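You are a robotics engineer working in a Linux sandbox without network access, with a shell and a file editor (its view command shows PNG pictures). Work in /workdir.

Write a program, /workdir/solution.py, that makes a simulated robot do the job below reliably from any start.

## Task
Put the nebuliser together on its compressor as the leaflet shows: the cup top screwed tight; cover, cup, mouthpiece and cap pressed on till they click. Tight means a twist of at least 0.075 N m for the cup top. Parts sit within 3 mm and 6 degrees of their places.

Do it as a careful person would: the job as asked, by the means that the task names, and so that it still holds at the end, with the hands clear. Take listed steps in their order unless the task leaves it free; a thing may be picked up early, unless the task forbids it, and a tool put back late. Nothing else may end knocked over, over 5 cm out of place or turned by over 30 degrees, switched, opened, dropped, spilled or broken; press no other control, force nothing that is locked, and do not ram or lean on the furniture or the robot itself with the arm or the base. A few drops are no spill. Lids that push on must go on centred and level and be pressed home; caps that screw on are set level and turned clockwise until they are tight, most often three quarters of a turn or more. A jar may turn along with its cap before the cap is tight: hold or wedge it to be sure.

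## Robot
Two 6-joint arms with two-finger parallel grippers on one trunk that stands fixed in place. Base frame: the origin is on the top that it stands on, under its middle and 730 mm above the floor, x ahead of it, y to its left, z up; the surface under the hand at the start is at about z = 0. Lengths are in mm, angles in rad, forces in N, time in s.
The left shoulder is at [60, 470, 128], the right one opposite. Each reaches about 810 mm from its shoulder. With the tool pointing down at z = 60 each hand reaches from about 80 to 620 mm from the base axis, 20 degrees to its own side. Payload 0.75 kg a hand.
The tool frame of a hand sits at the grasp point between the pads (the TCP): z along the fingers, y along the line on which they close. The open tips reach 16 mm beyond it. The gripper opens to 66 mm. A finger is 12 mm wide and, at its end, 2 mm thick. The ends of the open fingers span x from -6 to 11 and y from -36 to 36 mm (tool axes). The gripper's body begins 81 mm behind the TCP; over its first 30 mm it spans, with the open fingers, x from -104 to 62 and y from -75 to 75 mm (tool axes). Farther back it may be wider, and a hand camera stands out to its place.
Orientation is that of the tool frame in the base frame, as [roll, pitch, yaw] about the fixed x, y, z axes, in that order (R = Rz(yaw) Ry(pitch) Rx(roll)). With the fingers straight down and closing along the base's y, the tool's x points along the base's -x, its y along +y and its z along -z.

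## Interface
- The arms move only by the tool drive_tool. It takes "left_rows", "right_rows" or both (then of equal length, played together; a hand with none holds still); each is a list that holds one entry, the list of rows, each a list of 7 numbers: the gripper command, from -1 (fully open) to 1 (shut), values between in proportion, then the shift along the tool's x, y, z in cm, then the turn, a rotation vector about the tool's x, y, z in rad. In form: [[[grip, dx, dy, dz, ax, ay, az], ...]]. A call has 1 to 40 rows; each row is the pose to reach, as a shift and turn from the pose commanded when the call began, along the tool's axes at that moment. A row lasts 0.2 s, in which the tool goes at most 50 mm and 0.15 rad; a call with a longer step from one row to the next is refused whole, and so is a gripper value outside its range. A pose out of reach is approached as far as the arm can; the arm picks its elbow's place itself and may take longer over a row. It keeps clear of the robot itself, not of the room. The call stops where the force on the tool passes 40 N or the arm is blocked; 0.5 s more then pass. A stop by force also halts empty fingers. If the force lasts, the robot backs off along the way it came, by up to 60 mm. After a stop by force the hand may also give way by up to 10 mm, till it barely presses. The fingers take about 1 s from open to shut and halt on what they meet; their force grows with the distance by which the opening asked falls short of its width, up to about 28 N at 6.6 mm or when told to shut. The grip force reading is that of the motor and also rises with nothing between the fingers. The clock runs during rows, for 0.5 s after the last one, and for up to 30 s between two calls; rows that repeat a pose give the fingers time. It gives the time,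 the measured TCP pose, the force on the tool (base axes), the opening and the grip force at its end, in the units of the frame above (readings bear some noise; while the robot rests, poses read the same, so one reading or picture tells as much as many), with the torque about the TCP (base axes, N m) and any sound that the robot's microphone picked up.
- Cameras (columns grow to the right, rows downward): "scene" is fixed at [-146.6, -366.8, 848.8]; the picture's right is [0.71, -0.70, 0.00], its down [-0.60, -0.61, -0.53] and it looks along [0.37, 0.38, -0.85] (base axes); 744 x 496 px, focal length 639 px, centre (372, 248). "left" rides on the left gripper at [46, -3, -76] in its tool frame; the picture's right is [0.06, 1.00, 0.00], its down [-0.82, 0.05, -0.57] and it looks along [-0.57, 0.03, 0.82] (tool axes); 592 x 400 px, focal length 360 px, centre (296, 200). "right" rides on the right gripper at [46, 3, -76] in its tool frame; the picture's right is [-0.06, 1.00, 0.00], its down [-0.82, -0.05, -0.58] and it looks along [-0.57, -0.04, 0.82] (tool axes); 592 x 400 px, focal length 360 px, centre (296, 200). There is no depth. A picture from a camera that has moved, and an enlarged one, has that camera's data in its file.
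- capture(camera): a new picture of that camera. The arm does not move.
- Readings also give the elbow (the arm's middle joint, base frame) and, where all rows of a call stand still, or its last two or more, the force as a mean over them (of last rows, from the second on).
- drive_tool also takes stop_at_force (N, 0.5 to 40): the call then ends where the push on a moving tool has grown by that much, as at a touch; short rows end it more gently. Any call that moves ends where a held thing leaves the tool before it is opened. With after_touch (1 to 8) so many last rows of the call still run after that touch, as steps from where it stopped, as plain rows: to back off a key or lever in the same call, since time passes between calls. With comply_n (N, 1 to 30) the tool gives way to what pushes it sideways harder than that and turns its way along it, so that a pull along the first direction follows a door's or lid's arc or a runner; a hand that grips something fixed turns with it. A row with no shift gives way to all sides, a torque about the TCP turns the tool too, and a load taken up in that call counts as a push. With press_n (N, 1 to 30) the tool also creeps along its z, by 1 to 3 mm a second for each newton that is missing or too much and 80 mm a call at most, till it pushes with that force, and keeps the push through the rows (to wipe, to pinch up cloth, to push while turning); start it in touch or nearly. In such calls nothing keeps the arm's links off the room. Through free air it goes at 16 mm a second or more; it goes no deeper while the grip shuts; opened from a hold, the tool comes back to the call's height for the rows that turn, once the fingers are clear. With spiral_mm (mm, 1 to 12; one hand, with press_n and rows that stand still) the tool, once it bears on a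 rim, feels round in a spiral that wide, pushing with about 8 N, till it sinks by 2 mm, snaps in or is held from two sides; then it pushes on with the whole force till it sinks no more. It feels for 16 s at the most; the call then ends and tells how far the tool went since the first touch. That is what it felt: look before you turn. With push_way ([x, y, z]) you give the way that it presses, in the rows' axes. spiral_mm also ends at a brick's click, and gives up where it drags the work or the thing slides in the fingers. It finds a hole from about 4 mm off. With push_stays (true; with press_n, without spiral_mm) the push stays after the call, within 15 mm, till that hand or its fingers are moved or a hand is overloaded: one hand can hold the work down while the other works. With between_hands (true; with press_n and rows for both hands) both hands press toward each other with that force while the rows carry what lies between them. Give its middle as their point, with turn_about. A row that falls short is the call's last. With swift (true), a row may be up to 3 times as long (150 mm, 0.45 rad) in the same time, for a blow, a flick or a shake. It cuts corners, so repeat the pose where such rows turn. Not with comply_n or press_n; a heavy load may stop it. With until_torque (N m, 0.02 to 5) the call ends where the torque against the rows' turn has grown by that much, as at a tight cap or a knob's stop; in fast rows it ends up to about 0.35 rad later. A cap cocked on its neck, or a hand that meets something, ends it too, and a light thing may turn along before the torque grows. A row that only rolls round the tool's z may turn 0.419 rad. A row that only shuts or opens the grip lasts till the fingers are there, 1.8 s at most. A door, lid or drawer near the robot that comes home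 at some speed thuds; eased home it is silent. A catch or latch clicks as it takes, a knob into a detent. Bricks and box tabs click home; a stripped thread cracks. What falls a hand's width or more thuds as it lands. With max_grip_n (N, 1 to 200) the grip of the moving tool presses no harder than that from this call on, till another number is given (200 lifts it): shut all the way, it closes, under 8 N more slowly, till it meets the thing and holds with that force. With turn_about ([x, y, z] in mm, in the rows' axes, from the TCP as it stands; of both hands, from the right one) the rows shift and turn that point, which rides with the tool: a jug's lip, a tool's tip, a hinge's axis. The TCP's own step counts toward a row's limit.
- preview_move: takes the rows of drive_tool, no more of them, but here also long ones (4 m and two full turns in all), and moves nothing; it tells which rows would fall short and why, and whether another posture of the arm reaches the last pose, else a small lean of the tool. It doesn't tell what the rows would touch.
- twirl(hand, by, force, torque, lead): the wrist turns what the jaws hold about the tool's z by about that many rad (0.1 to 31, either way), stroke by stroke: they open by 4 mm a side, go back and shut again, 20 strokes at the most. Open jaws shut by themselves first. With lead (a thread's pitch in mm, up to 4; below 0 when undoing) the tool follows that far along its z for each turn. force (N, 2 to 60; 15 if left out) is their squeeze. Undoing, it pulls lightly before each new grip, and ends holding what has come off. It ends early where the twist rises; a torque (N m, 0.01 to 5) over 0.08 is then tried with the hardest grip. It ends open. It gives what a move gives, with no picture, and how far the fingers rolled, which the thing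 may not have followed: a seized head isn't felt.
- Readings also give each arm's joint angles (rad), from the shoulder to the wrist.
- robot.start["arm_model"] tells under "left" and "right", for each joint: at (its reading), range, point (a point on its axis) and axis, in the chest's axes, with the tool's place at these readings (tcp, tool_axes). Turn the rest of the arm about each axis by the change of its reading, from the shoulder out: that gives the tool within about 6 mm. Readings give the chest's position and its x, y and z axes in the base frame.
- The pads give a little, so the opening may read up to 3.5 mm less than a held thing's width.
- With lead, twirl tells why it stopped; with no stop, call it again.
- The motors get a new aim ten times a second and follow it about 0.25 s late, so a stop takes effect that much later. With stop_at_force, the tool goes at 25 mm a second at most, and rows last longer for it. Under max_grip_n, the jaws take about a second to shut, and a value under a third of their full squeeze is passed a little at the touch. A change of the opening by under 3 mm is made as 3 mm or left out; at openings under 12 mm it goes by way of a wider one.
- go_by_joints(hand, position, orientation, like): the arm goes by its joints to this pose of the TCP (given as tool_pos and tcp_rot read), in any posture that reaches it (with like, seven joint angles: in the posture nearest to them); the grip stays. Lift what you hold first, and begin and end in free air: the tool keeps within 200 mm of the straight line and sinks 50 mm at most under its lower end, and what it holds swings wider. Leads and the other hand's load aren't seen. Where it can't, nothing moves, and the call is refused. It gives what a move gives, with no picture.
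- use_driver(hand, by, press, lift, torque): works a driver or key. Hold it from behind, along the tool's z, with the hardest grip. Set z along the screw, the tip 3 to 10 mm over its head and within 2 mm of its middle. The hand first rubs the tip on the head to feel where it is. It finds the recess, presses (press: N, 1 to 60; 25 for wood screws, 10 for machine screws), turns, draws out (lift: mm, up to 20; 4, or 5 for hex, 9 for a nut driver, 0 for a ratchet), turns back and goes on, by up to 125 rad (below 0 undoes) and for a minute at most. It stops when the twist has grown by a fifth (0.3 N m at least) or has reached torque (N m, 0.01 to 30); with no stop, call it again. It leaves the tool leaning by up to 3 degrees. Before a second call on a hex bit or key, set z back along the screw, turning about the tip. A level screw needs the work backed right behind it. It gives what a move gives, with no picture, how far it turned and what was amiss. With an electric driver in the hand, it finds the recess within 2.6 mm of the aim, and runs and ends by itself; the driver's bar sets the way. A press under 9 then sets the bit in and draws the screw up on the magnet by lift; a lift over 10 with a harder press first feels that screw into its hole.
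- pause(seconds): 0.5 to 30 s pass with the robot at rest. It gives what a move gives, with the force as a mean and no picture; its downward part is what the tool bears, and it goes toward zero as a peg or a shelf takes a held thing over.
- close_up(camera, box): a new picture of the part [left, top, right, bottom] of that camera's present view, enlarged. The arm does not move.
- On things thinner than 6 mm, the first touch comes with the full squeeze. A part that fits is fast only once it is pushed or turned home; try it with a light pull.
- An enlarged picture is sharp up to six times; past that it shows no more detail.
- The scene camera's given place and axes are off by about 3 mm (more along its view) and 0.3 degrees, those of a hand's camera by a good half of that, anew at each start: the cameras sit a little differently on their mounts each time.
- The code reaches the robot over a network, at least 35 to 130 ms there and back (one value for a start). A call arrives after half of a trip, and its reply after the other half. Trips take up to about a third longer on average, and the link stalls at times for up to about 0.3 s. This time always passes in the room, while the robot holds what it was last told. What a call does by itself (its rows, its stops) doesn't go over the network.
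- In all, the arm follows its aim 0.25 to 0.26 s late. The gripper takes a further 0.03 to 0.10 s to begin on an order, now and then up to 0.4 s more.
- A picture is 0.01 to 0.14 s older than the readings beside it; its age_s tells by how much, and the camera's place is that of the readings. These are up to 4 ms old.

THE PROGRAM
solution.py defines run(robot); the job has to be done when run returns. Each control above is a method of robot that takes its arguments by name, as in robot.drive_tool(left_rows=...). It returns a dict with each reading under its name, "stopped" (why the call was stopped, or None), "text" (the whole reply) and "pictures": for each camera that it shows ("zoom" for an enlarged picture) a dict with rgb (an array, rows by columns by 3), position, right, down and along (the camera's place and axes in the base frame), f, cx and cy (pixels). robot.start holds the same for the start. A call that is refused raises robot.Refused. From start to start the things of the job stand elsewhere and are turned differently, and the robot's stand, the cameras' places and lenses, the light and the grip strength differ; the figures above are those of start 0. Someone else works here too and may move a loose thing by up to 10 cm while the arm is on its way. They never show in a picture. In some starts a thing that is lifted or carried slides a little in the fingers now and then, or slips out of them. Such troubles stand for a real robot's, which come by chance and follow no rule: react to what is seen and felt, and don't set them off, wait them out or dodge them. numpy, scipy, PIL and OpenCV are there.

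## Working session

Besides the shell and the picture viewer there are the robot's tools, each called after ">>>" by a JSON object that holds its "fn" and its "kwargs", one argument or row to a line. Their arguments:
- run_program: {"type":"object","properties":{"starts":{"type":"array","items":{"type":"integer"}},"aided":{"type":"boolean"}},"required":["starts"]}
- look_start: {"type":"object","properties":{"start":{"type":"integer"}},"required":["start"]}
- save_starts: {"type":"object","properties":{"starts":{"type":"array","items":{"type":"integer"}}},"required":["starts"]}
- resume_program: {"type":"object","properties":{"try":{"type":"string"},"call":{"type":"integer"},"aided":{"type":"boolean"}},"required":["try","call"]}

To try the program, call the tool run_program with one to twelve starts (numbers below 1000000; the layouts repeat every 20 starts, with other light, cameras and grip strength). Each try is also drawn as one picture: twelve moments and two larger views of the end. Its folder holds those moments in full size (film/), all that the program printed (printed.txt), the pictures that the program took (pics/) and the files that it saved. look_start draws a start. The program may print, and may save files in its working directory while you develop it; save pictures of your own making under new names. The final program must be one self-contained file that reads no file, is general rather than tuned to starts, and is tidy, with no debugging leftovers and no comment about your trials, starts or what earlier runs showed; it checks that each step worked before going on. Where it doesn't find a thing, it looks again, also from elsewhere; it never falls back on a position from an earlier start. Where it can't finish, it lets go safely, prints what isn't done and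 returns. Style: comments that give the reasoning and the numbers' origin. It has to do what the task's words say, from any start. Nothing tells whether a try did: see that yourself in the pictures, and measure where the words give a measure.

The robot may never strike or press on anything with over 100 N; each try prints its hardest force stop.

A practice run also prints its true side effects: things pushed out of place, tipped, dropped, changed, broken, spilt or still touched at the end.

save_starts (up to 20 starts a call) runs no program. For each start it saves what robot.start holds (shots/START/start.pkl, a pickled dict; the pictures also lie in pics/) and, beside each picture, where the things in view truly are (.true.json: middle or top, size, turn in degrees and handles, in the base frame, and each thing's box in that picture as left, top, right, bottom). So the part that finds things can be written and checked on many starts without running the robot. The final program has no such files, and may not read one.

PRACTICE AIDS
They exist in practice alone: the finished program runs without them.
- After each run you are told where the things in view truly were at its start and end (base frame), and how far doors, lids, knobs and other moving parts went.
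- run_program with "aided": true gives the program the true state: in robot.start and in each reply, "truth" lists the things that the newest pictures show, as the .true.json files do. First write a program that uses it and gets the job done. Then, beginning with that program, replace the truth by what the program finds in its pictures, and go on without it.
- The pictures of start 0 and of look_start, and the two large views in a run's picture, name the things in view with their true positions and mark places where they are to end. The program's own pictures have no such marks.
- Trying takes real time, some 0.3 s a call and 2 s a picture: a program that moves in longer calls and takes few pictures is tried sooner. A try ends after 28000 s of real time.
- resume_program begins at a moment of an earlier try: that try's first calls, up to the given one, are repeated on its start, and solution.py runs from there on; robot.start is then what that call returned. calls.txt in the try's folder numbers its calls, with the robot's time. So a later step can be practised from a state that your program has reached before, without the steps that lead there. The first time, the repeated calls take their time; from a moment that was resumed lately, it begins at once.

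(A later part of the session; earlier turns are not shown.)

```bash
cd /workdir && sed -n 1,235p src/50_hand.py
```

```text
# ----------------------------------------------------------- handling things

# Points on the hand's outside, in the tool's frame: the face and the back of
# the gripper's body, the camera, and the outer corners of the shut fingers.
BODY = np.array([(x, y, z) for x in np.linspace(-104, 62, 9) for y in steps(75, 18.75)
                 for z in (-81, -111)]
                + [(x, y, z) for x, z in ((40, -68), (75, -85)) for y in steps(25, 12.5)])
KNUCKLES = np.vstack([np.linspace((tip, 2 * side, 16), (root, 26 * side, -45), 7)
                      for tip, root in ((-2, -24), (3, 0), (8, 25)) for side in (-1, 1)])
Stance = namedtuple("Stance", "heading lean")
ASIDES = np.array(sorted(range(-180, 180, 10), key=abs)) * DEG      # from the arm's own bearing


class Hand(Arm):
    """An arm together with what it has seen, in its own calibrated frame.

    The two arms' frames differ by a centimetre or so, so each measures for itself.
    """

    def __init__(self, robot, side, progress):
        self.progress, self.fitted = progress, progress.fitted
        super().__init__(robot, side)
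        self.outward = np.sign(self.shoulder[1])
        self.inward = -self.outward * 90 * DEG       # the heading toward the other arm
        self.home = hand_at((230, 340 * self.outward, 240), self.inward, 0)
        self.loose = {}              # part: where it last stood
        self.compressor = None       # its pose, as calibrated
        # What is held, its pose in the tool's frame, and where it was taken from.
        self.part = self.hold = self.origin = None

    def read(self, reply):
        super().read(reply)
        self.progress.hear(reply["text"])

    # room to move

    def clearance(self, goal, but=None):
        """How far the hand at goal stays from the things around it, but a part that it opens for."""
        # Upright cylinders (x, y, radius, top): first the trunk and its foot.
        posts = [(0, 0, 25, 900), (0, 0, 55, 70)]
        standing = {part: at for part, at in self.loose.items() if part is not but}
        back = 290.0
        if self.compressor is not None:
            posts += [(*carried(self.compressor, (x, y, 0))[:2], 45, DECK + 5)
                      for x, y in product((-45, 0, 45), (-25, 25))]
            standing.update({part: self.compressor @ at for part, at in self.fitted.items()
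                             if part is not but})
            back = self.compressor[0, 3] + 140
        posts += [(*at[:2, 3], part.radius, at[2, 3] + part.height) for part, at in standing.items()]
        spread = np.sign(KNUCKLES) * (0, (but.opening if but else WIDE) / 2, 0)
        points = carried(goal, np.r_[BODY, KNUCKLES + spread])
        gaps = [np.maximum(norm(points[:, :2] - (x, y), axis=1) - radius, points[:, 2] - top).min()
                for x, y, radius, top in posts]
        # The leaflet stands behind all the rest and leans back by 20 degrees.
        back = max([back] + [at[0, 3] + 60 for at in self.loose.values()])
        gaps.append((back + 0.36 * points[:, 2] - points[:, 0]).min())
        return min(*gaps, points[:len(BODY), 2].min() - TRAY_RIM)

    def safe_height(self, hanging=None):
        """The fingertips' height at which they, and a part in them, pass over everything."""
        hanging = hanging or self.part
        tops = [at[2, 3] + part.height for part, at in self.fitted.items()]
        return max([SPIGOT, *tops]) + (hanging.grip_height if hanging else 0) + 22

    def move_over(self, goal):
        """Rise to a safe height, cross over and come down at goal."""
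        here, there = (max(0.0, self.safe_height() - carried(at, TIPS)[2])
                       for at in (self.tool, goal))
        if here > 5:
            self.travel(shifted(z=here) @ self.tool)
        if not self.aim_known:
            self.go_by_joints(shifted(z=15) @ self.tool)      # it sags by about that much
        self.travel(shifted(z=there) @ goal)
        if there > 0:
            self.travel(goal)

    def viewpoint(self, point, height, heading, lean):
        """A free pose that high over a point from which it shows between the fingers, or None."""
        height = max(height, self.safe_height() - point[2])
        for more, aside in product(np.arange(0, 45, 7) * DEG, np.array([0, -15, 15]) * DEG):
            way = np.array([np.cos(heading + aside), np.sin(heading + aside), 0])
            # The camera sees the fingertips 25 degrees off the tool's axis.
            tips = point + height * ((0, 0, 1) - way * np.tan(min(lean + more + 23 * DEG, 50 * DEG)))
            goal = hand_at(tips, heading + aside, lean + more)
            if lean + more < 42 * DEG and self.reaches(goal) and self.clearance(goal) > 15:
                return goal
        return None

    # the compressor

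    def seek_compressor(self):
        for x, y in ((250, -50), (170, -50), (340, -50), (250, 60), (250, -160), (380, 50), (150, 80)):
            goal = self.viewpoint(np.array([x, y, DECK]), 170, self.inward, 0)
            if goal is not None:
                self.move_over(goal)
                view = self.view()
                found = find_compressor(view, self.progress.shape())
                if found:
                    self.compressor = found.pose
                    return view
        raise Trouble("the compressor is not to be seen")

    def get_bearings(self):
        """Calibrate the arm by looking at the compressor from several sides."""
        self.opening = WIDE
        view = self.seek_compressor()
        sightings = [(self.angles, inv(view.camera) @ self.compressor)]
        self.compressor, misfits = self.calibrate(sightings)
        for aside, lean, height in ((0, 0, 110), (-45, 0, 110), (-35, 28, 85), (0, 32, 70),
                                    (35, 28, 85), (45, 0, 110)):
            middle = carried(self.compressor, (0, 0, DECK))
            goal = self.viewpoint(middle, height, self.bearing(middle) + aside * DEG, lean * DEG)
            if goal is None:
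                continue
            self.move_over(goal)
            view = self.view()
            found = find_compressor(view, self.progress.shape(), self.compressor)
            if found:
                sightings.append((self.angles, inv(view.camera) @ found.pose))
                self.compressor, misfits = self.calibrate(sightings)
            say("cal", found and found.support, misfits)
        # One sighting may be a poor one; but if the last is far out, it has been moved.
        if misfits.max() > 5 and misfits[-1] < 12:
            del sightings[misfits.argmax()]
            self.compressor, misfits = self.calibrate(sightings)
        say("errors", self.errors[:9] / DEG, self.errors[9:12], self.compressor[:3, 3], heading_of(self.compressor) / DEG)
        if len(sightings) < 4 or misfits.max() > 12:
            raise Displaced("the views of the compressor do not agree")

    def view(self, around=None):
        view = self.look(around)
        if self.part:
            view.screens.append((self.part.shape, self.tool @ self.hold))
        return view

    def seat_of(self, part):
        """Check that the compressor is in its place, and refine a part's seat by that look."""
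        view = self.view()
        shape, known = self.progress.shape(), self.compressor
        # One flat view tells the distance worse than the calibration does, so it gets
        # little slack.  If much slack makes a clearly better fit, the compressor has moved.
        found = fit([view], shape, known, 4, known, [0.15, 0.15, 0.15, 3e-4, 3e-4, 2e-3])
        free = fit([view], shape, known, 8, known, [5, 5, 0.15, 3e-4, 3e-4, 0.05])
        seat = found.pose @ part.seat
        strayed, apart = (norm(difference(at @ part.seat, seat)[:3]) for at in (known, free.pose))
        say("track", found.support, free.support, strayed, apart, len(view.edges(shape, known)[0]))
        if found.support < 0.4 or strayed > 2.5 or apart > 1 and free.support > found.support + 0.12:
            raise Displaced("the compressor is no longer where it was")
        return seat

    # picking up

    def awaited(self):
        """The parts that should still stand on this hand's side."""
        return [part for part in TRAYS[self.side] if part not in self.fitted]

    def spot(self, parts, around, reach):
        """Look for loose parts from here, and note where they stand."""
        view = self.view()
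        view.screens.append((self.progress.shape(), self.compressor))
        for part in parts:
            found = find_part(view, part, around, reach)
            say("spot", part.name, found and found.pose[:3, 3], found and heading_of(found.pose) / DEG, found and found.support)
            if found:
                self.loose[part] = found.pose

    def seek(self, part):
        """Look over this side of the table for the part, and for those that may be in the way."""
        for x, y in ((250, 230), (140, 230), (350, 230), (250, 330), (250, 130), (120, 330), (370, 330)):
            missing = [other for other in self.awaited() if other not in self.loose]
            point = np.array([x, y * self.outward, 0.0])
            goal = self.viewpoint(point, 230, self.inward, -12 * DEG)
            if missing and goal is not None:
                self.move_over(goal)
                self.spot(missing, point, 200)
        if part not in self.loose:
            raise Trouble(f"the {part.name} is not to be seen")

    def grasp(self, part, at, stance):
        return hand_at(carried(at, (0, 0, part.grip_height)), *stance)

    def usable(self, part, at, stance, room):
        """Whether the hand can come down to hold the part there, with so much room to spare."""
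        low = self.grasp(part, at, stance)
        high = shifted(z=self.safe_height(part) - carried(low, TIPS)[2]) @ low
        return self.clearance(low, but=part) > room and self.reaches(low) and self.reaches(high)

    def placings(self, part):
        """The stances in which the hand can set the part in its seat, the best first."""
        seat = self.compressor @ part.seat
        # With less than 12 degrees of lean the camera would see little of a held part's foot.
        for lean, aside in sorted(product(np.arange(12, 50, 4) * DEG, ASIDES),
                                  key=lambda option: option[0] + 0.2 * abs(option[1])):
            stance = Stance(self.bearing(seat[:3, 3]) + aside, lean)
            # A spout that points 45 degrees to a side is hidden by a finger.
            spout_aside = abs(wrapped(heading_of(seat) - 90 * DEG - stance.heading))
            if (part.round or abs(spout_aside - 45 * DEG) > 14 * DEG) and self.usable(part, seat, stance, 3):
                yield stance

    def plan(self, part):
        """A stance to pick the part up in, and the one in which it then gets to its seat."""
        stands, seat = self.loose[part], self.compressor @ part.seat
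        for placing in self.placings(part):
            for heading in (self.bearing(stands[:3, 3]) + ASIDES if part.round
                            else [placing.heading + heading_of(stands) - heading_of(seat)]):
                if self.usable(part, stands, Stance(heading, placing.lean), 6):
                    say("plan", part.name, heading / DEG, placing.heading / DEG, placing.lean / DEG)
                    return Stance(heading, placing.lean), placing
        raise Trouble(f"the {self.side} hand has no way to bring the {part.name} to its seat")

    def measure(self, part, expected, reach, slack, others=()):
        """The part's Fit in an enlarged view, within reach mm of the expected pose or others."""
        corners = carried(expected, part.shape.bits[:, 0])
        middle = corners.mean(0)
        view = self.look(middle + (corners - middle) * (1.1 + reach / part.radius))
        view.screens.append((self.progress.shape(but=part), self.compressor))
        field = view.directions(reach / 6 * view.scale(middle))
        grid = np.array([shifted(*shift) for shift in product(steps(reach, reach / 6), repeat=3)])
        strayed = norm(grid[:, :3, 3] @ expected[:3, :3] / slack[:3], axis=1)
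        best = Fit(expected, 0.0)
        for guess in (expected, *others):
            merit = scan(view, field, part.shape, guess, grid @ guess) - 0.01 * strayed
            found = fit([view], part.shape, grid[merit.argmax()] @ guess, 1.5, guess, slack)
            if found.support > best.support + 0.04:
                best = found
            if best.support > 0.85:
                break
        if not part.round:
            spun = best_spin(view, field, part, best.pose)
            best = fit([view], part.shape, spun, 1.0, spun, slack)
        return best

    def approach(self, part):
        """Bring the open fingers round the part; returns the two stances of its plan."""
        above = part.height - part.grip_height
```

```bash
cd /workdir && cat src/10_geometry.py src/30_vision.py; cat dev/mock.py
```

```text
"""Assemble the nebuliser on its compressor, in the order of the leaflet.

The arms are soft and their readings are off by degrees, while the fits leave
about a millimetre.  So the hand cameras do the measuring: wire models of the
things are fitted to the edges in the pictures.  Each arm first calibrates
itself on the compressor; then each part is found, picked up, measured in the
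fingers, lined up over its seat, pushed or screwed home, and inspected.

Lengths are in mm, angles in rad, forces in N.  A pose is a 4 x 4 matrix.
"""
import re
from collections import namedtuple
from contextlib import suppress
from dataclasses import dataclass
from itertools import chain, dropwhile, groupby, product

import cv2
import numpy as np
from numpy.linalg import inv, norm
from scipy.optimize import least_squares
from scipy.spatial import ConvexHull
from scipy.spatial.transform import Rotation

DEG = np.pi / 180


class Trouble(Exception):
    """A step has not worked; the message says what was seen or felt."""


class Displaced(Trouble):
    """The compressor has to be found anew."""


# ----------------------------------------------------------------- geometry

def pose(rotation=None, position=(0, 0, 0)):
    matrix = np.eye(4)
    if rotation is not None:
        matrix[:3, :3] = rotation
    matrix[:3, 3] = position
    return matrix


def shifted(x=0.0, y=0.0, z=0.0):
    return pose(position=(x, y, z))


def turned(x=0.0, y=0.0, z=0.0):
    """The pose that turns by the rotation vector (x, y, z)."""
    return pose(cv2.Rodrigues(np.array([x, y, z], float))[0])


def turn_of(matrix):
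    return Rotation.from_matrix(matrix[:3, :3]).as_rotvec()


def heading_of(matrix):
    return np.arctan2(matrix[1, 0], matrix[0, 0])


def tilt_of(matrix):
    return np.arccos(np.clip(matrix[2, 2], -1, 1))


def wrapped(angle):
    return (angle + np.pi) % (2 * np.pi) - np.pi


def carried(matrix, points):
    return np.asarray(points, float) @ matrix[:3, :3].T + matrix[:3, 3]


def difference(goal, now):
    """The shift and the turn (base axes) that lead from now to goal."""
    return np.r_[goal[:3, 3] - now[:3, 3], turn_of(goal @ inv(now))]


def steps(reach, step):
    return np.arange(-reach, reach + step / 2, step)


# -------------------------------------------------------------- wire models

def circle(radius, z, x=0.0, y=0.0):
    angles = np.linspace(0, 2 * np.pi, 48, endpoint=False)
    return np.c_[x + radius * np.cos(angles), y + radius * np.sin(angles), np.full(48, z)]


def lathed(*profile, x=0.0, y=0.0):
    """The corners of a round body with the given (radius, height) profile."""
    return np.vstack([circle(radius, z, x, y) for radius, z in profile])


class Shape:
    """Convex bodies and further visible rings, cut into short bits of edge.

    Each bit knows the normals of the two faces that meet in it, which tell
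    whether it is an outline or a crease as seen from a given place.
    """

    BIT = 2.0                    # length of a bit
    CREASE = np.cos(25 * DEG)    # flatter folds only stand for a smooth surface

    def __init__(self, bodies, rings=(), above=-np.inf):
        self.solids = []         # each body's planes, and the centre and radius of a ball round it
        edges = []
        for corners in bodies:
            hull = ConvexHull(corners)
            centre = (hull.min_bound + hull.max_bound) / 2
            self.solids.append((np.unique(hull.equations.round(5), axis=0),
                                centre, norm(corners - centre, axis=1).max()))
            normals = hull.equations[:, :3]
            for face, corner in product(range(len(normals)), range(3)):
                other = hull.neighbors[face, corner]
                if other > face and normals[face] @ normals[other] < 0.99999:
                    ends = hull.points[np.delete(hull.simplices[face], corner)]
                    edges.append((*ends, normals[face], normals[other]))
        for ring in rings:       # opposite normals: an outline from everywhere
            edges += [(a, b, (0, 0, 1), (0, 0, -1)) for a, b in zip(ring, np.roll(ring, 1, 0))]
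        bits = []
        for a, b, one, other in edges:
            count = max(1, round(norm(b - a) / self.BIT))
            bits += [(a + (b - a) * (k + 0.5) / count, (b - a) / count, one, other)
                     for k in range(count)]
        self.bits = np.array([bit for bit in bits if bit[0][2] > above])

    @classmethod
    def joined(cls, *placed):
        """One shape out of several (shape, pose) pairs."""
        whole = cls([])
        whole.solids = [(planes @ inv(at), carried(at, centre), radius)
                        for shape, at in placed for planes, centre, radius in shape.solids]
        whole.bits = np.vstack([shape.bits @ at[:3, :3].T + np.outer([1, 0, 0, 0], at[:3, 3])
                                for shape, at in placed])
        return whole

    def beyond(self, radius):
        """The same shape with only those edges that lie so far from its z axis."""
        outer = Shape.joined((self, np.eye(4)))
        outer.bits = self.bits[norm(self.bits[:, 0, :2], axis=1) > radius]
        return outer

    def hides(self, points, eye, margin=-0.08):
        """Which points lie behind the bodies, these grown by margin."""
        hidden = np.zeros(len(points), bool)
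        rays = (points - eye) / norm(points - eye, axis=1)[:, None]
        for planes, centre, radius in self.solids:
            near = ~hidden & (norm(np.cross(rays, centre - eye), axis=1) < radius + 2 * abs(margin))
            start = points[near] @ planes[:, :3].T + planes[:, 3] - margin
            slope = planes[:, :3] @ eye + planes[:, 3] - margin - start
            crossing = -start / np.where(slope == 0, 1e-9, slope)
            enters = crossing.max(1, where=slope < 0, initial=0)
            leaves = crossing.min(1, where=slope >= 0, initial=1)
            hidden[near] = enters < leaves
        return hidden

    def edges(self, eye):
        """The middles and spans of the bits that show from eye."""
        middle, span, one, other = self.bits.transpose(1, 0, 2)
        front_one = ((eye - middle) * one).sum(1) > 0
        front_other = ((eye - middle) * other).sum(1) > 0
        shows = (front_one != front_other) | (front_one & ((one * other).sum(1) < self.CREASE))
        shows[shows] = ~self.hides(middle[shows], eye)
        return middle[shows], span[shows]


# -------------------------------------------------------------------- vision

class View:
    """A picture, the pose of its camera, and what stands in its way.

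    screens are (shape, pose) pairs; edges behind them are not looked for.
    """

    def __init__(self, picture, camera, screens=()):
        self.camera, self.screens = camera, list(screens)
        self.f = picture["f"]
        self.centre = np.array([picture["cx"], picture["cy"]]) - 0.5    # as array indices
        self.image = cv2.GaussianBlur(picture["rgb"].astype(np.float32), (0, 0), 0.8)
        self.size = np.array(self.image.shape[1::-1])
        # Most of a picture is plain, so the median step in it is its grain.
        self.grain = np.median(norm(self.image[::4, 2:] - self.image[::4, :-2], axis=2)) + 0.5

    def pixels(self, points):
        local = (points - self.camera[:3, 3]) @ self.camera[:3, :3]
        return self.centre + self.f * local[..., :2] / np.maximum(local[..., 2:], 1.0)

    def ground(self, pixel, height):
        """The point at that height which shows in that pixel."""
        ray = self.camera[:3, :3] @ np.r_[(pixel - self.centre) / self.f, 1]
        return self.camera[:3, 3] + ray * (height - self.camera[2, 3]) / min(ray[2], -0.05)

    def scale(self, point):
        """Pixels per mm near a point."""
        return self.f / max((point - self.camera[:3, 3]) @ self.camera[:3, 2], 30.0)

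    def shows(self, points):
        pixels = self.pixels(points)
        free = ((pixels > 3) & (pixels < self.size - 4)).all(1)
        for shape, at in self.screens:
            free &= ~shape.hides(carried(inv(at), points),
                                 carried(inv(at), self.camera[:3, 3]), margin=1.0)
        return free

    def edges(self, shape, at):
        """The bits of a shape at that pose which show, in the shape's frame."""
        middle, span = shape.edges(carried(inv(at), self.camera[:3, 3]))
        free = self.shows(carried(at, middle))
        return middle[free], span[free]

    def across(self, at, middle, span):
        """The bits' unit normals and lengths in the picture."""
        along = (self.pixels(carried(at, middle + span / 2))
                 - self.pixels(carried(at, middle - span / 2)))
        length = norm(along, axis=1) + 1e-9
        return along[:, ::-1] * (1, -1) / length[:, None], length

    def directions(self, blur):
        """The direction of the edges near each pixel, as a doubled angle.

        Edges well above the grain all count alike, whatever the light.
        """
        smooth = cv2.GaussianBlur(self.image, (0, 0), max(blur / 2, 0.3))
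        dx, dy = (cv2.Sobel(smooth, -1, k, 1 - k, scale=0.25) for k in (1, 0))
        xx, yy, xy = (dx * dx).sum(2), (dy * dy).sum(2), (dx * dy).sum(2)
        faint = (6 + 2 * self.grain) / max(blur / 2, 1)
        field = np.dstack([xx - yy, 2 * xy]) / (xx + yy + faint ** 2)[..., None]
        return cv2.GaussianBlur(field.astype(np.float32), (0, 0), blur / 2)

    def nearest_edges(self, pixels, normals, reach):
        """How far along each normal the likeliest edge lies, and if there is one."""
        offsets = steps(np.ceil(reach) + 2, 0.5)
        line = pixels[:, None] + normals[:, None] * offsets[:, None]
        sideways = (normals[:, ::-1] * (1, -1))[:, None]
        colours = sum(sampled(self.image, line + k * sideways) for k in (-2, 0, 2)) / 3
        rise = norm(colours[:, 4:] - colours[:, :-4], axis=2)
        before, here, after = rise[:, :-2], rise[:, 1:-1], rise[:, 2:]
        offsets = offsets[3:-3]
        peak = (here >= before) & (here > after) & (here > 2 + 1.8 * self.grain)
        merit = peak * np.sqrt(here) * np.exp(-(offsets / reach) ** 2)
        best = np.arange(len(pixels)), merit.argmax(1)
        bend = np.minimum(before[best] - 2 * here[best] + after[best], -1e-6)
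        between = np.clip(0.25 * (before[best] - after[best]) / bend, -0.5, 0.5)
        return offsets[best[1]] + between, peak[best]

    def coloured(self, colour):
        """How much each pixel has a part's colour, from 0 to 1.

        The dyed parts are far more saturated than the bluish table, and the
        white ones are brighter than the table and the trays.
        """
        red, green, blue = (self.image + 4).transpose(2, 0, 1)
        if colour == "blue":
            degree = np.minimum((1 - red / blue - 0.33) / 0.15, (1 - green / blue - 0.18) / 0.1)
        elif colour == "teal":
            degree = np.minimum((1 - red / green - 0.3) / 0.1, (green / blue - 0.82) / 0.08)
        elif colour == "orange":
            degree = (1 - blue / red - 0.3) / 0.15
        else:
            darkest, lightest = self.image.min(2) + 4, self.image.max(2) + 4
            degree = (darkest / lightest - 0.62) / 0.1
            if colour == "white":
                around = cv2.medianBlur(np.minimum(darkest, 255).astype(np.uint8), 101)
                degree = np.minimum(degree, (darkest / (around + 1.0) - 1.05) / 0.2)
        return np.clip(degree, 0, 1).astype(np.float32)


def sampled(image, pixels):
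    pixels = pixels.astype(np.float32)
    return cv2.remap(image, pixels[..., 0], pixels[..., 1], cv2.INTER_LINEAR,
                     borderMode=cv2.BORDER_REPLICATE)


def scan(view, field, shape, guess, poses):
    """How well the shape's edges lie on the picture's, for poses near guess."""
    middle, span = view.edges(shape, guess)
    if len(middle) < 15:
        return np.zeros(len(poses))
    thin = slice(None, None, 1 + len(middle) // 200)
    middle, span = middle[thin], span[thin]
    normals, length = view.across(guess, middle, span)
    wanted = np.c_[normals[:, 0] ** 2 - normals[:, 1] ** 2, 2 * normals.prod(1)]
    points = middle @ poses[:, :3, :3].transpose(0, 2, 1) + poses[:, None, :3, 3]
    return (sampled(field, view.pixels(points)) * wanted).sum(2) @ length / length.sum()


Fit = namedtuple("Fit", "pose support")     # support: share of the edges that were found


def fit(views, shape, guess, reach, expected, slack):
    """Pull a shape's edges onto those in the views, from up to reach mm away.

    slack says how far the pose may lie from the expected one: standard
    deviations of a shift along, then a turn about, the shape's own axes.
    """
    at, support = guess, 0.0
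    for window in np.r_[np.geomspace(reach, 0.35, 6), 0.35]:
        slopes, misses, weights, widths, total = [], [], [], [], 0.0
        for view in views:
            middle, span = view.edges(shape, at)
            if len(middle) < 10:
                continue
            points = carried(at, middle)
            scale = view.scale(points.mean(0))
            pixels = view.pixels(points)
            normals, length = view.across(at, middle, span)
            width = max(window * scale, 1.5)
            offset, found = view.nearest_edges(pixels, normals, width)
            # How a bit moves across itself in the picture when the shape moves.
            pull = np.stack([((view.pixels(points + 0.01 * axis) - pixels) * normals).sum(1)
                             for axis in at[:3, :3].T], 1) / 0.01
            weight = np.minimum(length / scale / Shape.BIT, 1)
            total += weight.sum()
            # An edge is known to 0.7 px, the model's dimensions to 0.15 mm.
            doubt = np.hypot(0.7, 0.15 * scale)
            slopes.append(np.c_[pull, np.cross(middle, pull)][found] / doubt)
            misses.append(offset[found] / doubt)
            weights.append(weight[found])
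            widths.append(np.full(found.sum(), width / doubt))
        if total < 8:
            return Fit(at, 0.0)
        slope, miss, weight, width = map(np.concatenate, (slopes, misses, weights, widths))
        back = difference(inv(at) @ expected, np.eye(4))
        firmness = np.diag(1 / np.square(slack))
        move = np.zeros(6)
        for _ in range(5):       # reweighting: stray edges lose their vote
            vote = slope.T * weight / (1 + (3 * (miss - slope @ move) / width) ** 2)
            move = np.linalg.solve(vote @ slope + firmness, vote @ miss + firmness @ back)
        support = weight[abs(miss - slope @ move) < 0.7 * width].sum() / total
        at = at @ shifted(*move[:3]) @ turned(*move[3:])
    return Fit(at, support)


def best_spin(view, field, part, at):
    """The pose turned about its axis to suit the spout, which has little say in a fit."""
    spout = part.shape.beyond(part.radius + 3)
    return max((at @ turned(z=angle * DEG) for angle in sorted(steps(24, 1.2), key=abs)),
               key=lambda spun: (scan(view, field, spout, spun, spun[None])[0]
                                 * np.sqrt(len(view.edges(spout, spun)[0]))))


def bright_oblongs(view):
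    """Rough poses of things like the compressor's top, the likeliest first.

    They are sought in a plan of the table; the camera may be off by 6 degrees.
    """
    cell = 4.0
    x, y = np.meshgrid(250 + steps(320, cell), steps(360, cell))
    plan = np.dstack([x, y, np.full(x.shape, DECK - 2)])
    known = view.shows(plan.reshape(-1, 3)).reshape(x.shape).astype(np.uint8)
    light = np.log(sampled(view.image.min(2), view.pixels(plan)) + 20)
    # Every clear step in brightness counts alike.  Summed over an area, the
    # convergence of these steps tells how much of its border leads up to it.
    rise = np.array(np.gradient(cv2.GaussianBlur(light, (0, 0), 1.0)))
    rise *= cv2.erode(known, np.ones((5, 5))) / (norm(rise, axis=0) + 0.08)
    inflow = -np.gradient(rise[0], axis=0) - np.gradient(rise[1], axis=1)
    around = np.dstack(np.meshgrid(steps(104, cell), steps(104, cell)))
    headings = np.arange(0, 180, 4) * DEG
    merit = []
    for heading in headings:
        out = norm(np.maximum(abs(around @ turned(z=heading)[:2, :2]) - CORNER, 0), axis=2)
        merit.append(cv2.filter2D(inflow, -1, 1.0 * (out < 20), borderType=cv2.BORDER_CONSTANT))
    merit = np.array(merit)
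    for _ in range(5):
        turn, row, column = np.unravel_index(merit.argmax(), merit.shape)
        merit[:, norm(plan - plan[row, column], axis=2) < 40] = -np.inf
        yield shifted(*plan[row, column, :2]) @ turned(z=headings[turn])


def find_compressor(view, shape, expected=None):
    """The Fit of the compressor with what is on it, or None."""
    best, slack = Fit(None, 0.6), [30, 30, 30, 0.1, 0.1, 0.1]
    for oblong in chain([] if expected is None else [expected], bright_oblongs(view)):
        # Without socket and outlet in view, the two ends look alike.
        if view.shows(carried(oblong, [(-43, 0, DECK), (43, 0, DECK)])).all():
            guesses = [oblong, oblong @ turned(z=np.pi)]
        else:
            guesses = [oblong] if oblong is expected else []
        for guess in guesses:
            rough = fit([view], shape, guess, 10, guess, slack)
            best = max(best, fit([view], shape, rough.pose, 5, guess, slack),
                       key=lambda found: found.support)
        if best.support > 0.75:
            break
    return None if best.pose is None else best


def likeness(view, tint, part, at):
    """From 0 to 1: at this pose the part's colour fills its outline, and ends there."""
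    eye = carried(inv(at), view.camera[:3, 3])
    middle = part.shape.bits[:, 0].mean(0)
    across = np.linalg.svd((eye - middle)[None])[2][1:]
    plane = middle + np.array(list(product(steps(50, 3), repeat=2))) @ across
    behind = eye + 2 * (plane - eye)
    behind = behind[view.shows(carried(at, plane))]
    inside, near, far = (part.shape.hides(behind, eye, margin) for margin in (-0.5, 2, 7))
    if not inside.any() or not (far & ~near).any():
        return 0.0
    tints = sampled(tint, view.pixels(carried(at, behind))[None])[0]
    return tints[inside].mean() - (part.colour != "clear") * tints[far & ~near].mean()


def find_part(view, part, around, reach):
    """The likeliest Fit of a part that stands within reach mm of a point, or None."""
    step, tile = 2.5, 40.0
    scale = view.scale(np.r_[around[:2], TRAY])
    field = view.directions(max(2.0, step * scale))
    tint = view.coloured(part.colour)
    haze = cv2.GaussianBlur(tint, (0, 0), 0.6 * part.radius * scale)
    grid = np.array([shifted(x, y) for x, y in product(steps(tile / 2, step), repeat=2)])
    spins = [turned(z=heading * DEG) for heading in ([0] if part.round else range(0, 360, 8))]
    trials = []
    for x, y in product(steps(tile * round(reach / tile), tile), repeat=2):
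        places = shifted(around[0] + x, around[1] + y, TRAY) @ grid
        middles = places[:, :3, 3] + (0, 0, part.height / 2)
        places = places[view.shows(middles) & (sampled(haze, view.pixels(middles)[None])[0] > 0.15)]
        for spin in spins if len(places) else []:
            merit = scan(view, field, part.shape, places.mean(0) @ spin, places @ spin)
            trials.append((merit.max(), places[merit.argmax()] @ spin))
    trials.sort(key=lambda trial: -trial[0])
    for merit, guess in trials[:8]:
        found = fit([view], part.shape, guess, step, guess, [5, 5, 1, 0.003, 0.003, 0.1])
        if merit > 0.2 and found.support > 0.55 and likeness(view, tint, part, found.pose) > 0.2:
            return found
    return None


"""Kinematic mock with perfect vision: smoke test of the code paths. usage: mock.py layouts [option ...]"""
exec(open('/workdir/dev/off.py').read())
import json,traceback
OPT=sys.argv[2:]; W=None
def say(*a):
    if 'v' in OPT and not a[0].startswith(' ') or a[0] in OPT: print('  ',W.n,*[np.round(x,1) if isinstance(x,(np.ndarray,float)) else x for x in a])
class Refused(Exception): pass
class Mock:
    Refused=Refused
    def __init__(s,k):
        global W; W=s; s.n=0
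        s.rng=np.random.default_rng(k); T={}
        for f in glob.glob(f'/workdir/shots/{k%20}/**/*.true.json',recursive=True):
            J=json.load(open(f))
            for t in (J if isinstance(J,list) else J.get('things',J)): T[t['name'].replace('nebuliser ','')]=t
        s.start=pickle.load(open(f'/workdir/shots/{k%20}/start.pkl','rb'))
        T.setdefault('valve cap',dict(centre=[245,-232],yaw=0))
        P=lambda n,z:shifted(*T[n]['centre'][:2],z)@turned(z=T[n]['yaw']*DEG)
        s.comp=P('compressor',0)@turned(z=(k>=20)*s.rng.uniform(-3,3))
        s.at={p:P(p.name,4) for p in LEAFLET_ORDER}; s.at[MOUTHPIECE]=s.at[MOUTHPIECE]@shifted(y=22)
        s.A={d:Arm(s,d) for d in TRAYS}; s.done=set(); s.on=set(); s.turn=0; s.slips=[p for p in LEAFLET_ORDER if 'slip' in OPT]
        for a in s.A.values(): a.cmd=a.reading; a.q=a.angles.copy(); a.c=a.q.copy(); a.held=a.hit=None; a.f=0; a.out=a.reading
    def reply(s,text='',stopped=None,**k):
        s.n+=1; r=dict(text=text,stopped=stopped,**k)
        if s.n>3000: raise RuntimeError('endless')
        for d,a in s.A.items():
            q=np.zeros(7); q[a.joints]=a.q
            r.update({d+'_tool_pos':a.out[:3,3],d+'_tcp_rot':Rotation.from_matrix(a.out[:3,:3]).as_euler('xyz'),d+'_joint angles':q,d+'_finger_gap':a.gap,d+'_force':[0,0,a.f]})
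        return r
    def go_by_joints(s,hand,position,orientation,like):
        a=s.A[hand]; a.out=a.cmd=pose(Rotation.from_euler('xyz',orientation).as_matrix(),position); a.c=a.q=a.unchain(a.cmd,np.array(like)[a.joints]); return s.reply()
    def capture(s,camera): return s.reply(pictures={camera:s.start['pictures'][camera]})
    def close_up(s,camera,box):
        assert 0<=box[0]<box[2]<=592 and 0<=box[1]<box[3]<=400,box
        return s.reply(pictures={'zoom':s.start['pictures'][camera]})
    def drive_tool(s,left_rows=None,right_rows=None,until_torque=None,max_grip_n=None):
        a=s.A['left' if left_rows else 'right']; rows=(left_rows or right_rows)[0]; c0=a.cmd; text=''
        assert 1<=len(rows)<=40
        for r in rows:
            c=c0@shifted(*np.array(r[1:4])*10)@turned(*r[4:]); d=difference(c,a.cmd)
            assert norm(d[:3])<50 and norm(d[3:])<.15 and abs(r[0])<=1,('row',d)
            a.cmd=c; a.c=a.unchain(c,a.c); sag,band=a.sag_and_band(a.q); a.q=np.clip(a.q,a.c-sag-band,a.c-sag+band)
            if (a.c<a.limits[0]).any() or (a.c>a.limits[1]).any() or a.c[4]<.15: print('   LIMIT',s.n,a.side,a.c)
            t=a.chain(a.q)[0]; tips=carried(t,TIPS); want=33*(1-r[0]); deep=0; hit=None
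            if a.held and want>a.width: 
                p=a.held; a.held=None
                if hasattr(s,'settle'): s.settle(p)
            if not a.held and want<1:
                for p,at in s.at.items():
                    l=carried(inv(at),tips)
                    if norm(l[:2])<16 and -2<l[2]<p.height: 
                        a.held,a.rel=p,inv(t)@at; a.width=p.grip_width if tilt_of(at)<.3 else 2*norm(p.shape.bits[abs(p.shape.bits[:,0,2]-l[2])<4,0,:2],axis=1).clip(0,p.radius).max()
            a.gap=a.width-1.5 if a.held else want
            for p in LEAFLET_ORDER:
                seat=s.comp@p.seat; o=(inv(seat)@(t@a.rel if a.held is p else s.at[p]))[:3,3]
                if norm(o[:2])<4 or a.hit is p:
                    e=-o[2] if a.held is p else seat[2,3]+p.height-tips[2] if abs(a.gap-p.press_gap)<.1 and (norm(tips[:2]-seat[:2,3])<9 or a.hit is p) else 0
                    if e>deep: deep,hit=e,p
            if a.held and not hit: deep=max(0,4-carried(t@a.rel,a.held.shape.bits[:,0])[:,2].min())
            J=a.chain(a.q)[1][2]; a.f=deep/(J*J/STIFFNESS).sum(); a.out=a.chain(a.q+a.f*J/STIFFNESS)[0]
            if a.held and a.held not in s.on: s.at[a.held]=a.out@a.rel
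            if hit: s.on.add(hit); s.at[hit]=s.comp@hit.seat
            a.hit=hit
            if hit and hit.fit=='click' and hit not in s.done and a.f>(12 if hit in(COVER,CAP) else 22): s.done.add(hit); text='heard: snap'
            if a.held is CUP_TOP and (until_torque or CUP_TOP in s.done):
                s.turn-=d[5]
                if s.turn>9.4:
                    s.done.add(CUP_TOP)
                    if until_torque: a.cmd=a.out; a.stuck=a.out; return s.reply(stopped='torque')
                    a.out=getattr(a,'stuck',a.out)
            if a.held in s.slips and tips[2]>100:
                s.slips.remove(a.held); s.drop(a.held); a.held=None; a.gap=0; a.cmd=a.out; return s.reply(stopped='the held thing left the tool')
        return s.reply(text)
    def drop(s,p): s.at[p]=shifted(*s.at[p][:2,3]+s.rng.normal(0,10,2),4)@turned(z=heading_of(s.at[p]))
def _vinit(s,picture,camera,screens=()): s.camera,s.screens,s.f,s.centre,s.size=camera,list(screens),picture['f'],np.array([296,200.]),np.array([592,400])
View.__init__=_vinit; View.directions=lambda s,b:None
def scan(view,field,shape,guess,poses): return np.zeros(len(poses))
def seen(view,shape,at,least=25): return len(view.edges(shape,at)[0])>least
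def fit(views,shape,guess,reach,expected,slack):
    if shape is FINGERTIPS: return Fit(guess,.9)
    p=next((p for p in LEAFLET_ORDER if p.shape is shape),None); at=W.at[p] if p else W.comp
    if p and p.round: at=at@turned(z=heading_of(inv(at)@guess))
    ok=seen(views[0],shape,at) and norm(difference(at,guess)[:3])<12
    return Fit(at,.9) if ok else Fit(guess,.1)
def find_compressor(view,shape,expected=None): return Fit(W.comp,.9) if expected is not None or view.shows(carried(W.comp,[(-45,0,80),(40,0,80)])).all() else None
def find_part(view,part,around,reach,*a,**k): return Fit(W.at[part],.9) if seen(view,part.shape,W.at[part],30) and norm(W.at[part][:2,3]-around[:2])<reach+20 else None
if 'extra' in OPT: exec(open('/workdir/dev/mock_extra.py').read())
for k in eval(sys.argv[1]):
    t=time.time(); print('layout',k)
    try: run(Mock(k))
    except Exception: traceback.print_exc(file=sys.stdout)
    print('   calls',W.n,'%.0fs'%(time.time()-t))
```

```bash
cd /workdir && cat dev/clicks.py dev/scr.py dev/tr.py; python3 dev/clicks.py 026 | head -70
```

```text
import sys,re,glob
for f in sorted(sum((glob.glob(f'/workdir/runs/{a}*/say.txt') for a in sys.argv[1:]),[])):
    o=[];F=[0];how='grip';tw=''
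    for l in open(f):
        m=re.search(r'plan ([a-z ]+) \S+ \S+ (\d+)',l)
        if m: part=m[1].split()[-1][:5]+m[2]; how='g'; F=[0]
        if ' inspect ' in l: how='T'; F=[0]
        if ' press ' in l or ' step ' in l: F.append(float(re.findall(r'-?\d+\.?\d*',l)[-1]))
        if 'heard' in l: o.append('%s %s%.0f%s'%(part,how,max(F[-3:]),'' if 'snap' in l else '!'+l.split('heard')[1][:12]))
        if ' twist ' in l: tw+=l.split()[-1]+' '
        if 'left the tool' in l: o.append('SLIP '+part)
    print(f.split('/')[-2],*o,'tw',tw,sep=' | ')
import pickle,numpy as np,glob,sys
for pat in sys.argv[1:]:
 for d in sorted(glob.glob(f'/workdir/runs/{pat}*')):
    L=pickle.load(open(d+'/log.pkl','rb'))['log']; o=[]; prev=None
    for n,(name,kw,r) in enumerate(L):
        if 'until_torque' in kw or (prev and prev['stopped']):
            s='left' if 'left_rows' in kw else 'right'; p=L[n-1][2]
            T={t['name']:t for t in r.get('truth') or []}
            if not prev: o.append('|'); p0=np.array(p[s+'_tool_pos'])
            o.append('%d'%round(100*r[s+'_wrist_torque'][2])+('*' if r['stopped'] else '')+('(g%.0f d%.0f)'%(r[s+'_finger_gap'],np.linalg.norm((r[s+'_tool_pos']-p0)[:2])) if r['stopped'] or r[s+'_finger_gap']<46.5 or np.linalg.norm((r[s+'_tool_pos']-p0)[:2])>4 else ''))
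        prev=r if 'until_torque' in kw else None
    print(d[-2:],*o)
"""tr.py RUN a b name[,name]: say lines merged with truth changes"""
import pickle,sys,re
run,a,b,names=sys.argv[1],int(sys.argv[2]),int(sys.argv[3]),sys.argv[4].split(',')
D=pickle.load(open(f'/workdir/runs/{run}/log.pkl','rb')); last={}; S={}
import os
for l in open(f'/workdir/runs/{run}/'+('say.txt' if os.path.exists(f'/workdir/runs/{run}/say.txt') else 'printed.txt')):
    m=re.match(r'\[(\d+)\] *(.*)',l)
    if m: S.setdefault(int(m[1]),[]).append(re.sub(' +',' ',m[2])[:90])
for n,(name,kw,r) in enumerate(D['log'],1):
    o=[]
    for t in r.get('truth') or []:
        nm=t['name'].replace('nebuliser ','')
        if nm in names:
            v=(*map(int,t['centre']),int(t['yaw']),t['tilt'])
            if last.get(nm)!=v: o.append('%s%s'%(nm[:4],v))
            last[nm]=v
    if a<=n<=b and (o or n in S): print(n,*S.get(n,[]),'|',*o)
026_start28 | cover12 g19 | cup12 g19 | mouth12 g22 | cap12 g18 | tw | 0.01 
026_start46 | cover16 g8 | cup12 T0 | mouth12 g23 | cap12 T20 | tw | -1.03 
026_start52 | cover12 T21 | cup12 g19 | mouth12 g22 | cap12 T24 | tw | -4.99 
026_start53 | cover12 T20 | cup20 T21 | tw | -3.0 
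026_start54 | cover16 g13 | cup12 T16 | SLIP top12 | mouth28 g16 | cap24 T16 | tw | -18.99 -17.99 -7.01 
026_start55 | cover12 g14 | cup12 g16 | mouth12 g21 | cap12 g7 | tw | -3.0 
026_start56 | cover12 g14 | cup20 T21 | mouth12 g25 | cap12 g13 | tw | -1.0 
026_start57 | cover12 g14 | cup12 T19 | mouth12 g19 | cap12 T20 | tw | -2.02 
026_start58 | cover12 T20 | cup32 T21 | mouth12 g18 | cap12 T22 | tw | -0.01 
026_start59 | cover16 g17 | cup28 T26 | mouth12 g20 | cap12 T21 | tw | 5.0 
026_start60 | cover12 g16 | cup12 T19 | mouth12 g21 | cap12 g17 | tw | -0.0 
026_start63 | cover12 T16 | cup12 T19 | mouth12 g14 | cap12 g15 | tw | -3.17 
```

```bash
cd /workdir && ls runs | tail -20; ls runs/026_start53 | head -20; grep -n "plan mouthpiece" -A110 runs/026_start53/say.txt | cut -c1-150 | tail -100
```

```text
025_start45
025_start46
025_start47
025_start48
025_start49
025_start50
025_start51
026_start28
026_start46
026_start52
026_start53
026_start54
026_start55
026_start56
026_start57
026_start58
026_start59
026_start60
026_start63
027_start53
calls.txt
film
film.png
log.pkl
o0000_comp.jpg
o0004_comp.jpg
o0006_comp.jpg
o0008_comp.jpg
o0010_comp.jpg
o0012_comp.jpg
o0014_airfilter.jpg
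o0014_baffle.jpg
o0014_cup.jpg
o0014_filtercover.jpg
o0017_airfilter.jpg
o0022_airfilter.jpg
o0031_comp.jpg
o0033_airfilter.jpg
o0054_comp.jpg
o0055_airfilter.jpg
200-[386]    step [-0.45  0.27 15.58] 0.47 [ 3.4 10.3  3.5]
201-[387]    step [-0.18  0.16 14.08] 0.47 [3.  9.8 4.4]
202-[388]    step [-0.15  0.28 12.67] 0.58 [ 3.8 11.7  5.6]
203-[389]    step [-0.32  0.52 12.17] 0.76 [2.8 9.1 6.4]
204-[390]    step [-0.84  0.88 11.97] 0.88 [2.4 6.6 8.4]
205-[391]    step [-1.01  1.24 10.96] 1.16 [3.6 7.3 9.1]
206-[392]    step [-1.05  1.27  6.2 ] 0.18 [-2.  -9.6 -1. ]
207-[393]    step [-0.99  1.26  5.43] 0.28 [ -1.9 -10.2  -0.1]
208-[394]    roll 0.92 0.6
209-[395]    step [-0.9   1.12  5.35] 0.4 [-0.7 -2.6  3.3]
210-[396]    roll 0.91 0.02
211-[397]    step [-0.69  0.85  5.16] 0.61 [-1.7 -4.3  1.5]
212-[398]    roll 0.9 0.04
213-[399]    step [ 0.46 -0.22  4.7 ] 0.12 [ 4.4 11.4  9.3]
214-[400]    roll 0.87 0.67
215-[400] lowered 4.7
216-[401]    press [-0.01 -0.5  -0.21] [ 3.4  9.3 10.9]
217-[402]    roll 0.87 0.23
218-[403]    press [-0.1 -1.4 -0.5] [ 2.9  9.4 12.8]
219-[404]    roll 0.87 0.43
220-[405]    press [-0.2  -1.59 -0.72] [ 2.5  6.8 16.3]
221-[406]    roll 0.86 0.02
222-[407]    press [-0.38 -1.49 -0.7 ] [ 2.   2.1 12.3]
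223-[408]    roll 0.87 0.09
224-[409]    press [-0.18 -1.09 -1.51] [ 2.5  4.5 17.5]
225-[410]    roll 0.87 0.21
226-[411]    press [-0.39 -0.68 -2.62] [ 0.6  0.7 16.5]
227-[412]    roll 0.9 0.31
228-[413]    press [-0.19 -0.68 -4.12] [ 2.3  2.4 17.8]
229-[414]    roll 0.91 -0.01
230-[415]    press [-0.09 -0.68 -5.22] [-0.3 -1.1 17.6]
231-[416]    roll 0.89 -0.01
232-[417]    press [ 0.11 -0.17 -5.43] [ 2.1  5.1 26.9]
233-[418]    roll 0.87 0.3
234-[419]    press [ 0.11 -0.17 -5.43] [ 0.2  2.7 26. ]
235-[420]    roll 0.89 0.03
236-[421]    press [ 0.01 -0.17 -5.42] [ 2.1  1.  25.9]
237-[422]    roll 0.9 0.02
238-[423]    press [ 0.01 -0.17 -5.52] [ 1.2  1.1 26.8]
239-[424]    roll 0.9 0.03
240-[425]    press [ 0.11 -0.17 -5.53] [ 2.2  2.8 28.5]
241-[426]    roll 0.89 -0.0
242-[427]    press [ 0.11 -0.27 -5.53] [ 0.6 -0.3 26.3]
243-[428]    roll 0.89 0.01
244-[429]    press [ 0.11 -0.27 -5.53] [ 3.5  6.7 33.9]
245-[430]    roll 0.9 0.01
246-[431] end [ 0.67 -0.04 -0.63] False
247-[437] track 0.78 0.78 0.42 0.09 421
248-[438] inspect mouthpiece 0.84 [-0.75 -0.11 -0.26] [0.77 1.3  1.32]
249-[447]    press [0.1 0.1 0. ] [-2.  -5.8 13.7]
250-[448]    press [0.01 0.2  0.01] [-0.7 -2.  16.8]
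251-[449]    press [0.   0.1  0.01] [ 0.9  0.9 20. ]
252-[450]    press [0.  0.1 0. ] [-0.7 -1.4 17.9]
253-[451]    press [ 0.    0.1  -0.09] [-1.8 -5.8 16.9]
254-[452]    press [ 0.    0.1  -0.09] [ 0.6  4.4 26. ]
255-[453]    press [ 0.    0.1  -0.09] [-1.2 -2.9 21.4]
256-[454]    press [ 0.    0.1  -0.09] [ 1.1  4.7 29.2]
257-[455]    press [ 0.    0.1  -0.09] [-0.6 -3.  24.8]
258-[456]    press [-0.1  -0.   -0.09] [-1.1 -2.3 25.8]
259-[457]    press [-0.1  -0.   -0.08] [-0.7 -0.2 29.6]
260-[458]    press [-0.1  -0.   -0.08] [-0.9  0.3 31.3]
261-[459]    press [-0.1  -0.   -0.08] [ 0.7  7.2 38.4]
262-[461] PRINT With the mouthpiece: it is on its seat, but not fast
263-[464] track 0.88 0.88 0.22 0.11 386
264-[465] inspect mouthpiece 0.83 [-0.23  0.1  -0.39] [0.49 0.92 1.39]
265-[474]    press [ 0.  -0.3 -0.1] [ 3.3  6.1 17.1]
266-[475]    press [-0.3  -0.59 -0.21] [ 1.   0.9 17. ]
267-[476]    press [-0.3  -0.6  -0.11] [ 1.2  2.7 18.4]
268-[477]    press [-0.3  -0.59 -0.21] [ 0.8  0.6 18.9]
269-[478]    press [-0.21 -0.6  -0.22] [-2.  -3.8 18.9]
270-[479]    press [-0.1  -0.5  -0.22] [ 1.   0.3 23.3]
271-[480]    press [-0.01 -0.1  -0.23] [ 2.1  4.2 31.9]
272-[481]    press [-0.   -0.1  -0.22] [ 1.4  4.1 32.5]
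273-[482]    press [-0.   -0.2  -0.22] [ 1.2  2.4 32.1]
274-[483]    press [-0.1  -0.4  -0.31] [ -2.5 -10.8  21.7]
275-[484]    press [-0.1  -0.3  -0.31] [ -2.5 -10.   23.7]
276-[485]    press [-0.09 -0.2  -0.37] [-1.7 -9.5 27.5]
277-[486]    press [-0.09 -0.2  -0.37] [-2.4 -6.4 29.7]
278-[487]    press [ 0.   -0.2  -0.38] [ -4.7 -11.8  29.4]
279-[488]    press [ 0.   -0.2  -0.38] [ -2.7 -11.1  32.7]
280-[489]    !! drive_tool ['stopped in row 1 (right hand): the force on the tool passed its limit at 40 N (the readings are from after the stop); the
281-[490] PRINT With the mouthpiece: it is on its seat, but not fast
282-[494] track 0.88 0.87 0.46 0.21 383
283-[495] inspect mouthpiece 0.84 [-0.43  0.66 -1.08] [-0.23 -0.15  1.61]
284-[504]    press [ 0.09 -0.1  -0.01] [-1.1 -0.3 13.7]
285-[505]    press [ 0.09 -0.2  -0.11] [ 1.2  1.7 17.7]
286-[506]    press [ 0.  -0.2 -0.2] [-0.7 -3.6 15.6]
287-[507]    press [ 0.1 -0.3 -0.2] [-1.2 -2.8 20.2]
288-[508]    press [ 0.1 -0.1 -0.2] [ 1.   5.  27.5]
289-[509]    press [ 0.1 -0.3 -0.2] [-0.3 -1.2 23.5]
290-[510]    press [ 0.1 -0.2 -0.2] [ 0.4  3.2 31.4]
291-[511]    press [ 0.   -0.4  -0.19] [-0.8 -2.6 25.2]
292-[512]    press [ 0.   -0.3  -0.19] [ 1.7  3.9 32.3]
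293-[513]    press [ 0.   -0.3  -0.19] [-0.1 -2.2 30.1]
294-[514]    press [-0.  -0.3 -0.3] [ 0.  -1.3 32.5]
295-[515]    press [ 0.1 -0.3 -0.3] [ 0.2  2.3 37.5]
296-[517] PRINT With the mouthpiece: it is on its seat, but not fast
297-[520] track 0.86 0.86 0.41 0.17 392
298-[521] inspect mouthpiece 0.82 [-0.14  0.43 -0.55] [0.05 0.11 1.46]
299-[529]    press [0.2  0.2  0.01] [-2.2 -9.   9.1]
```

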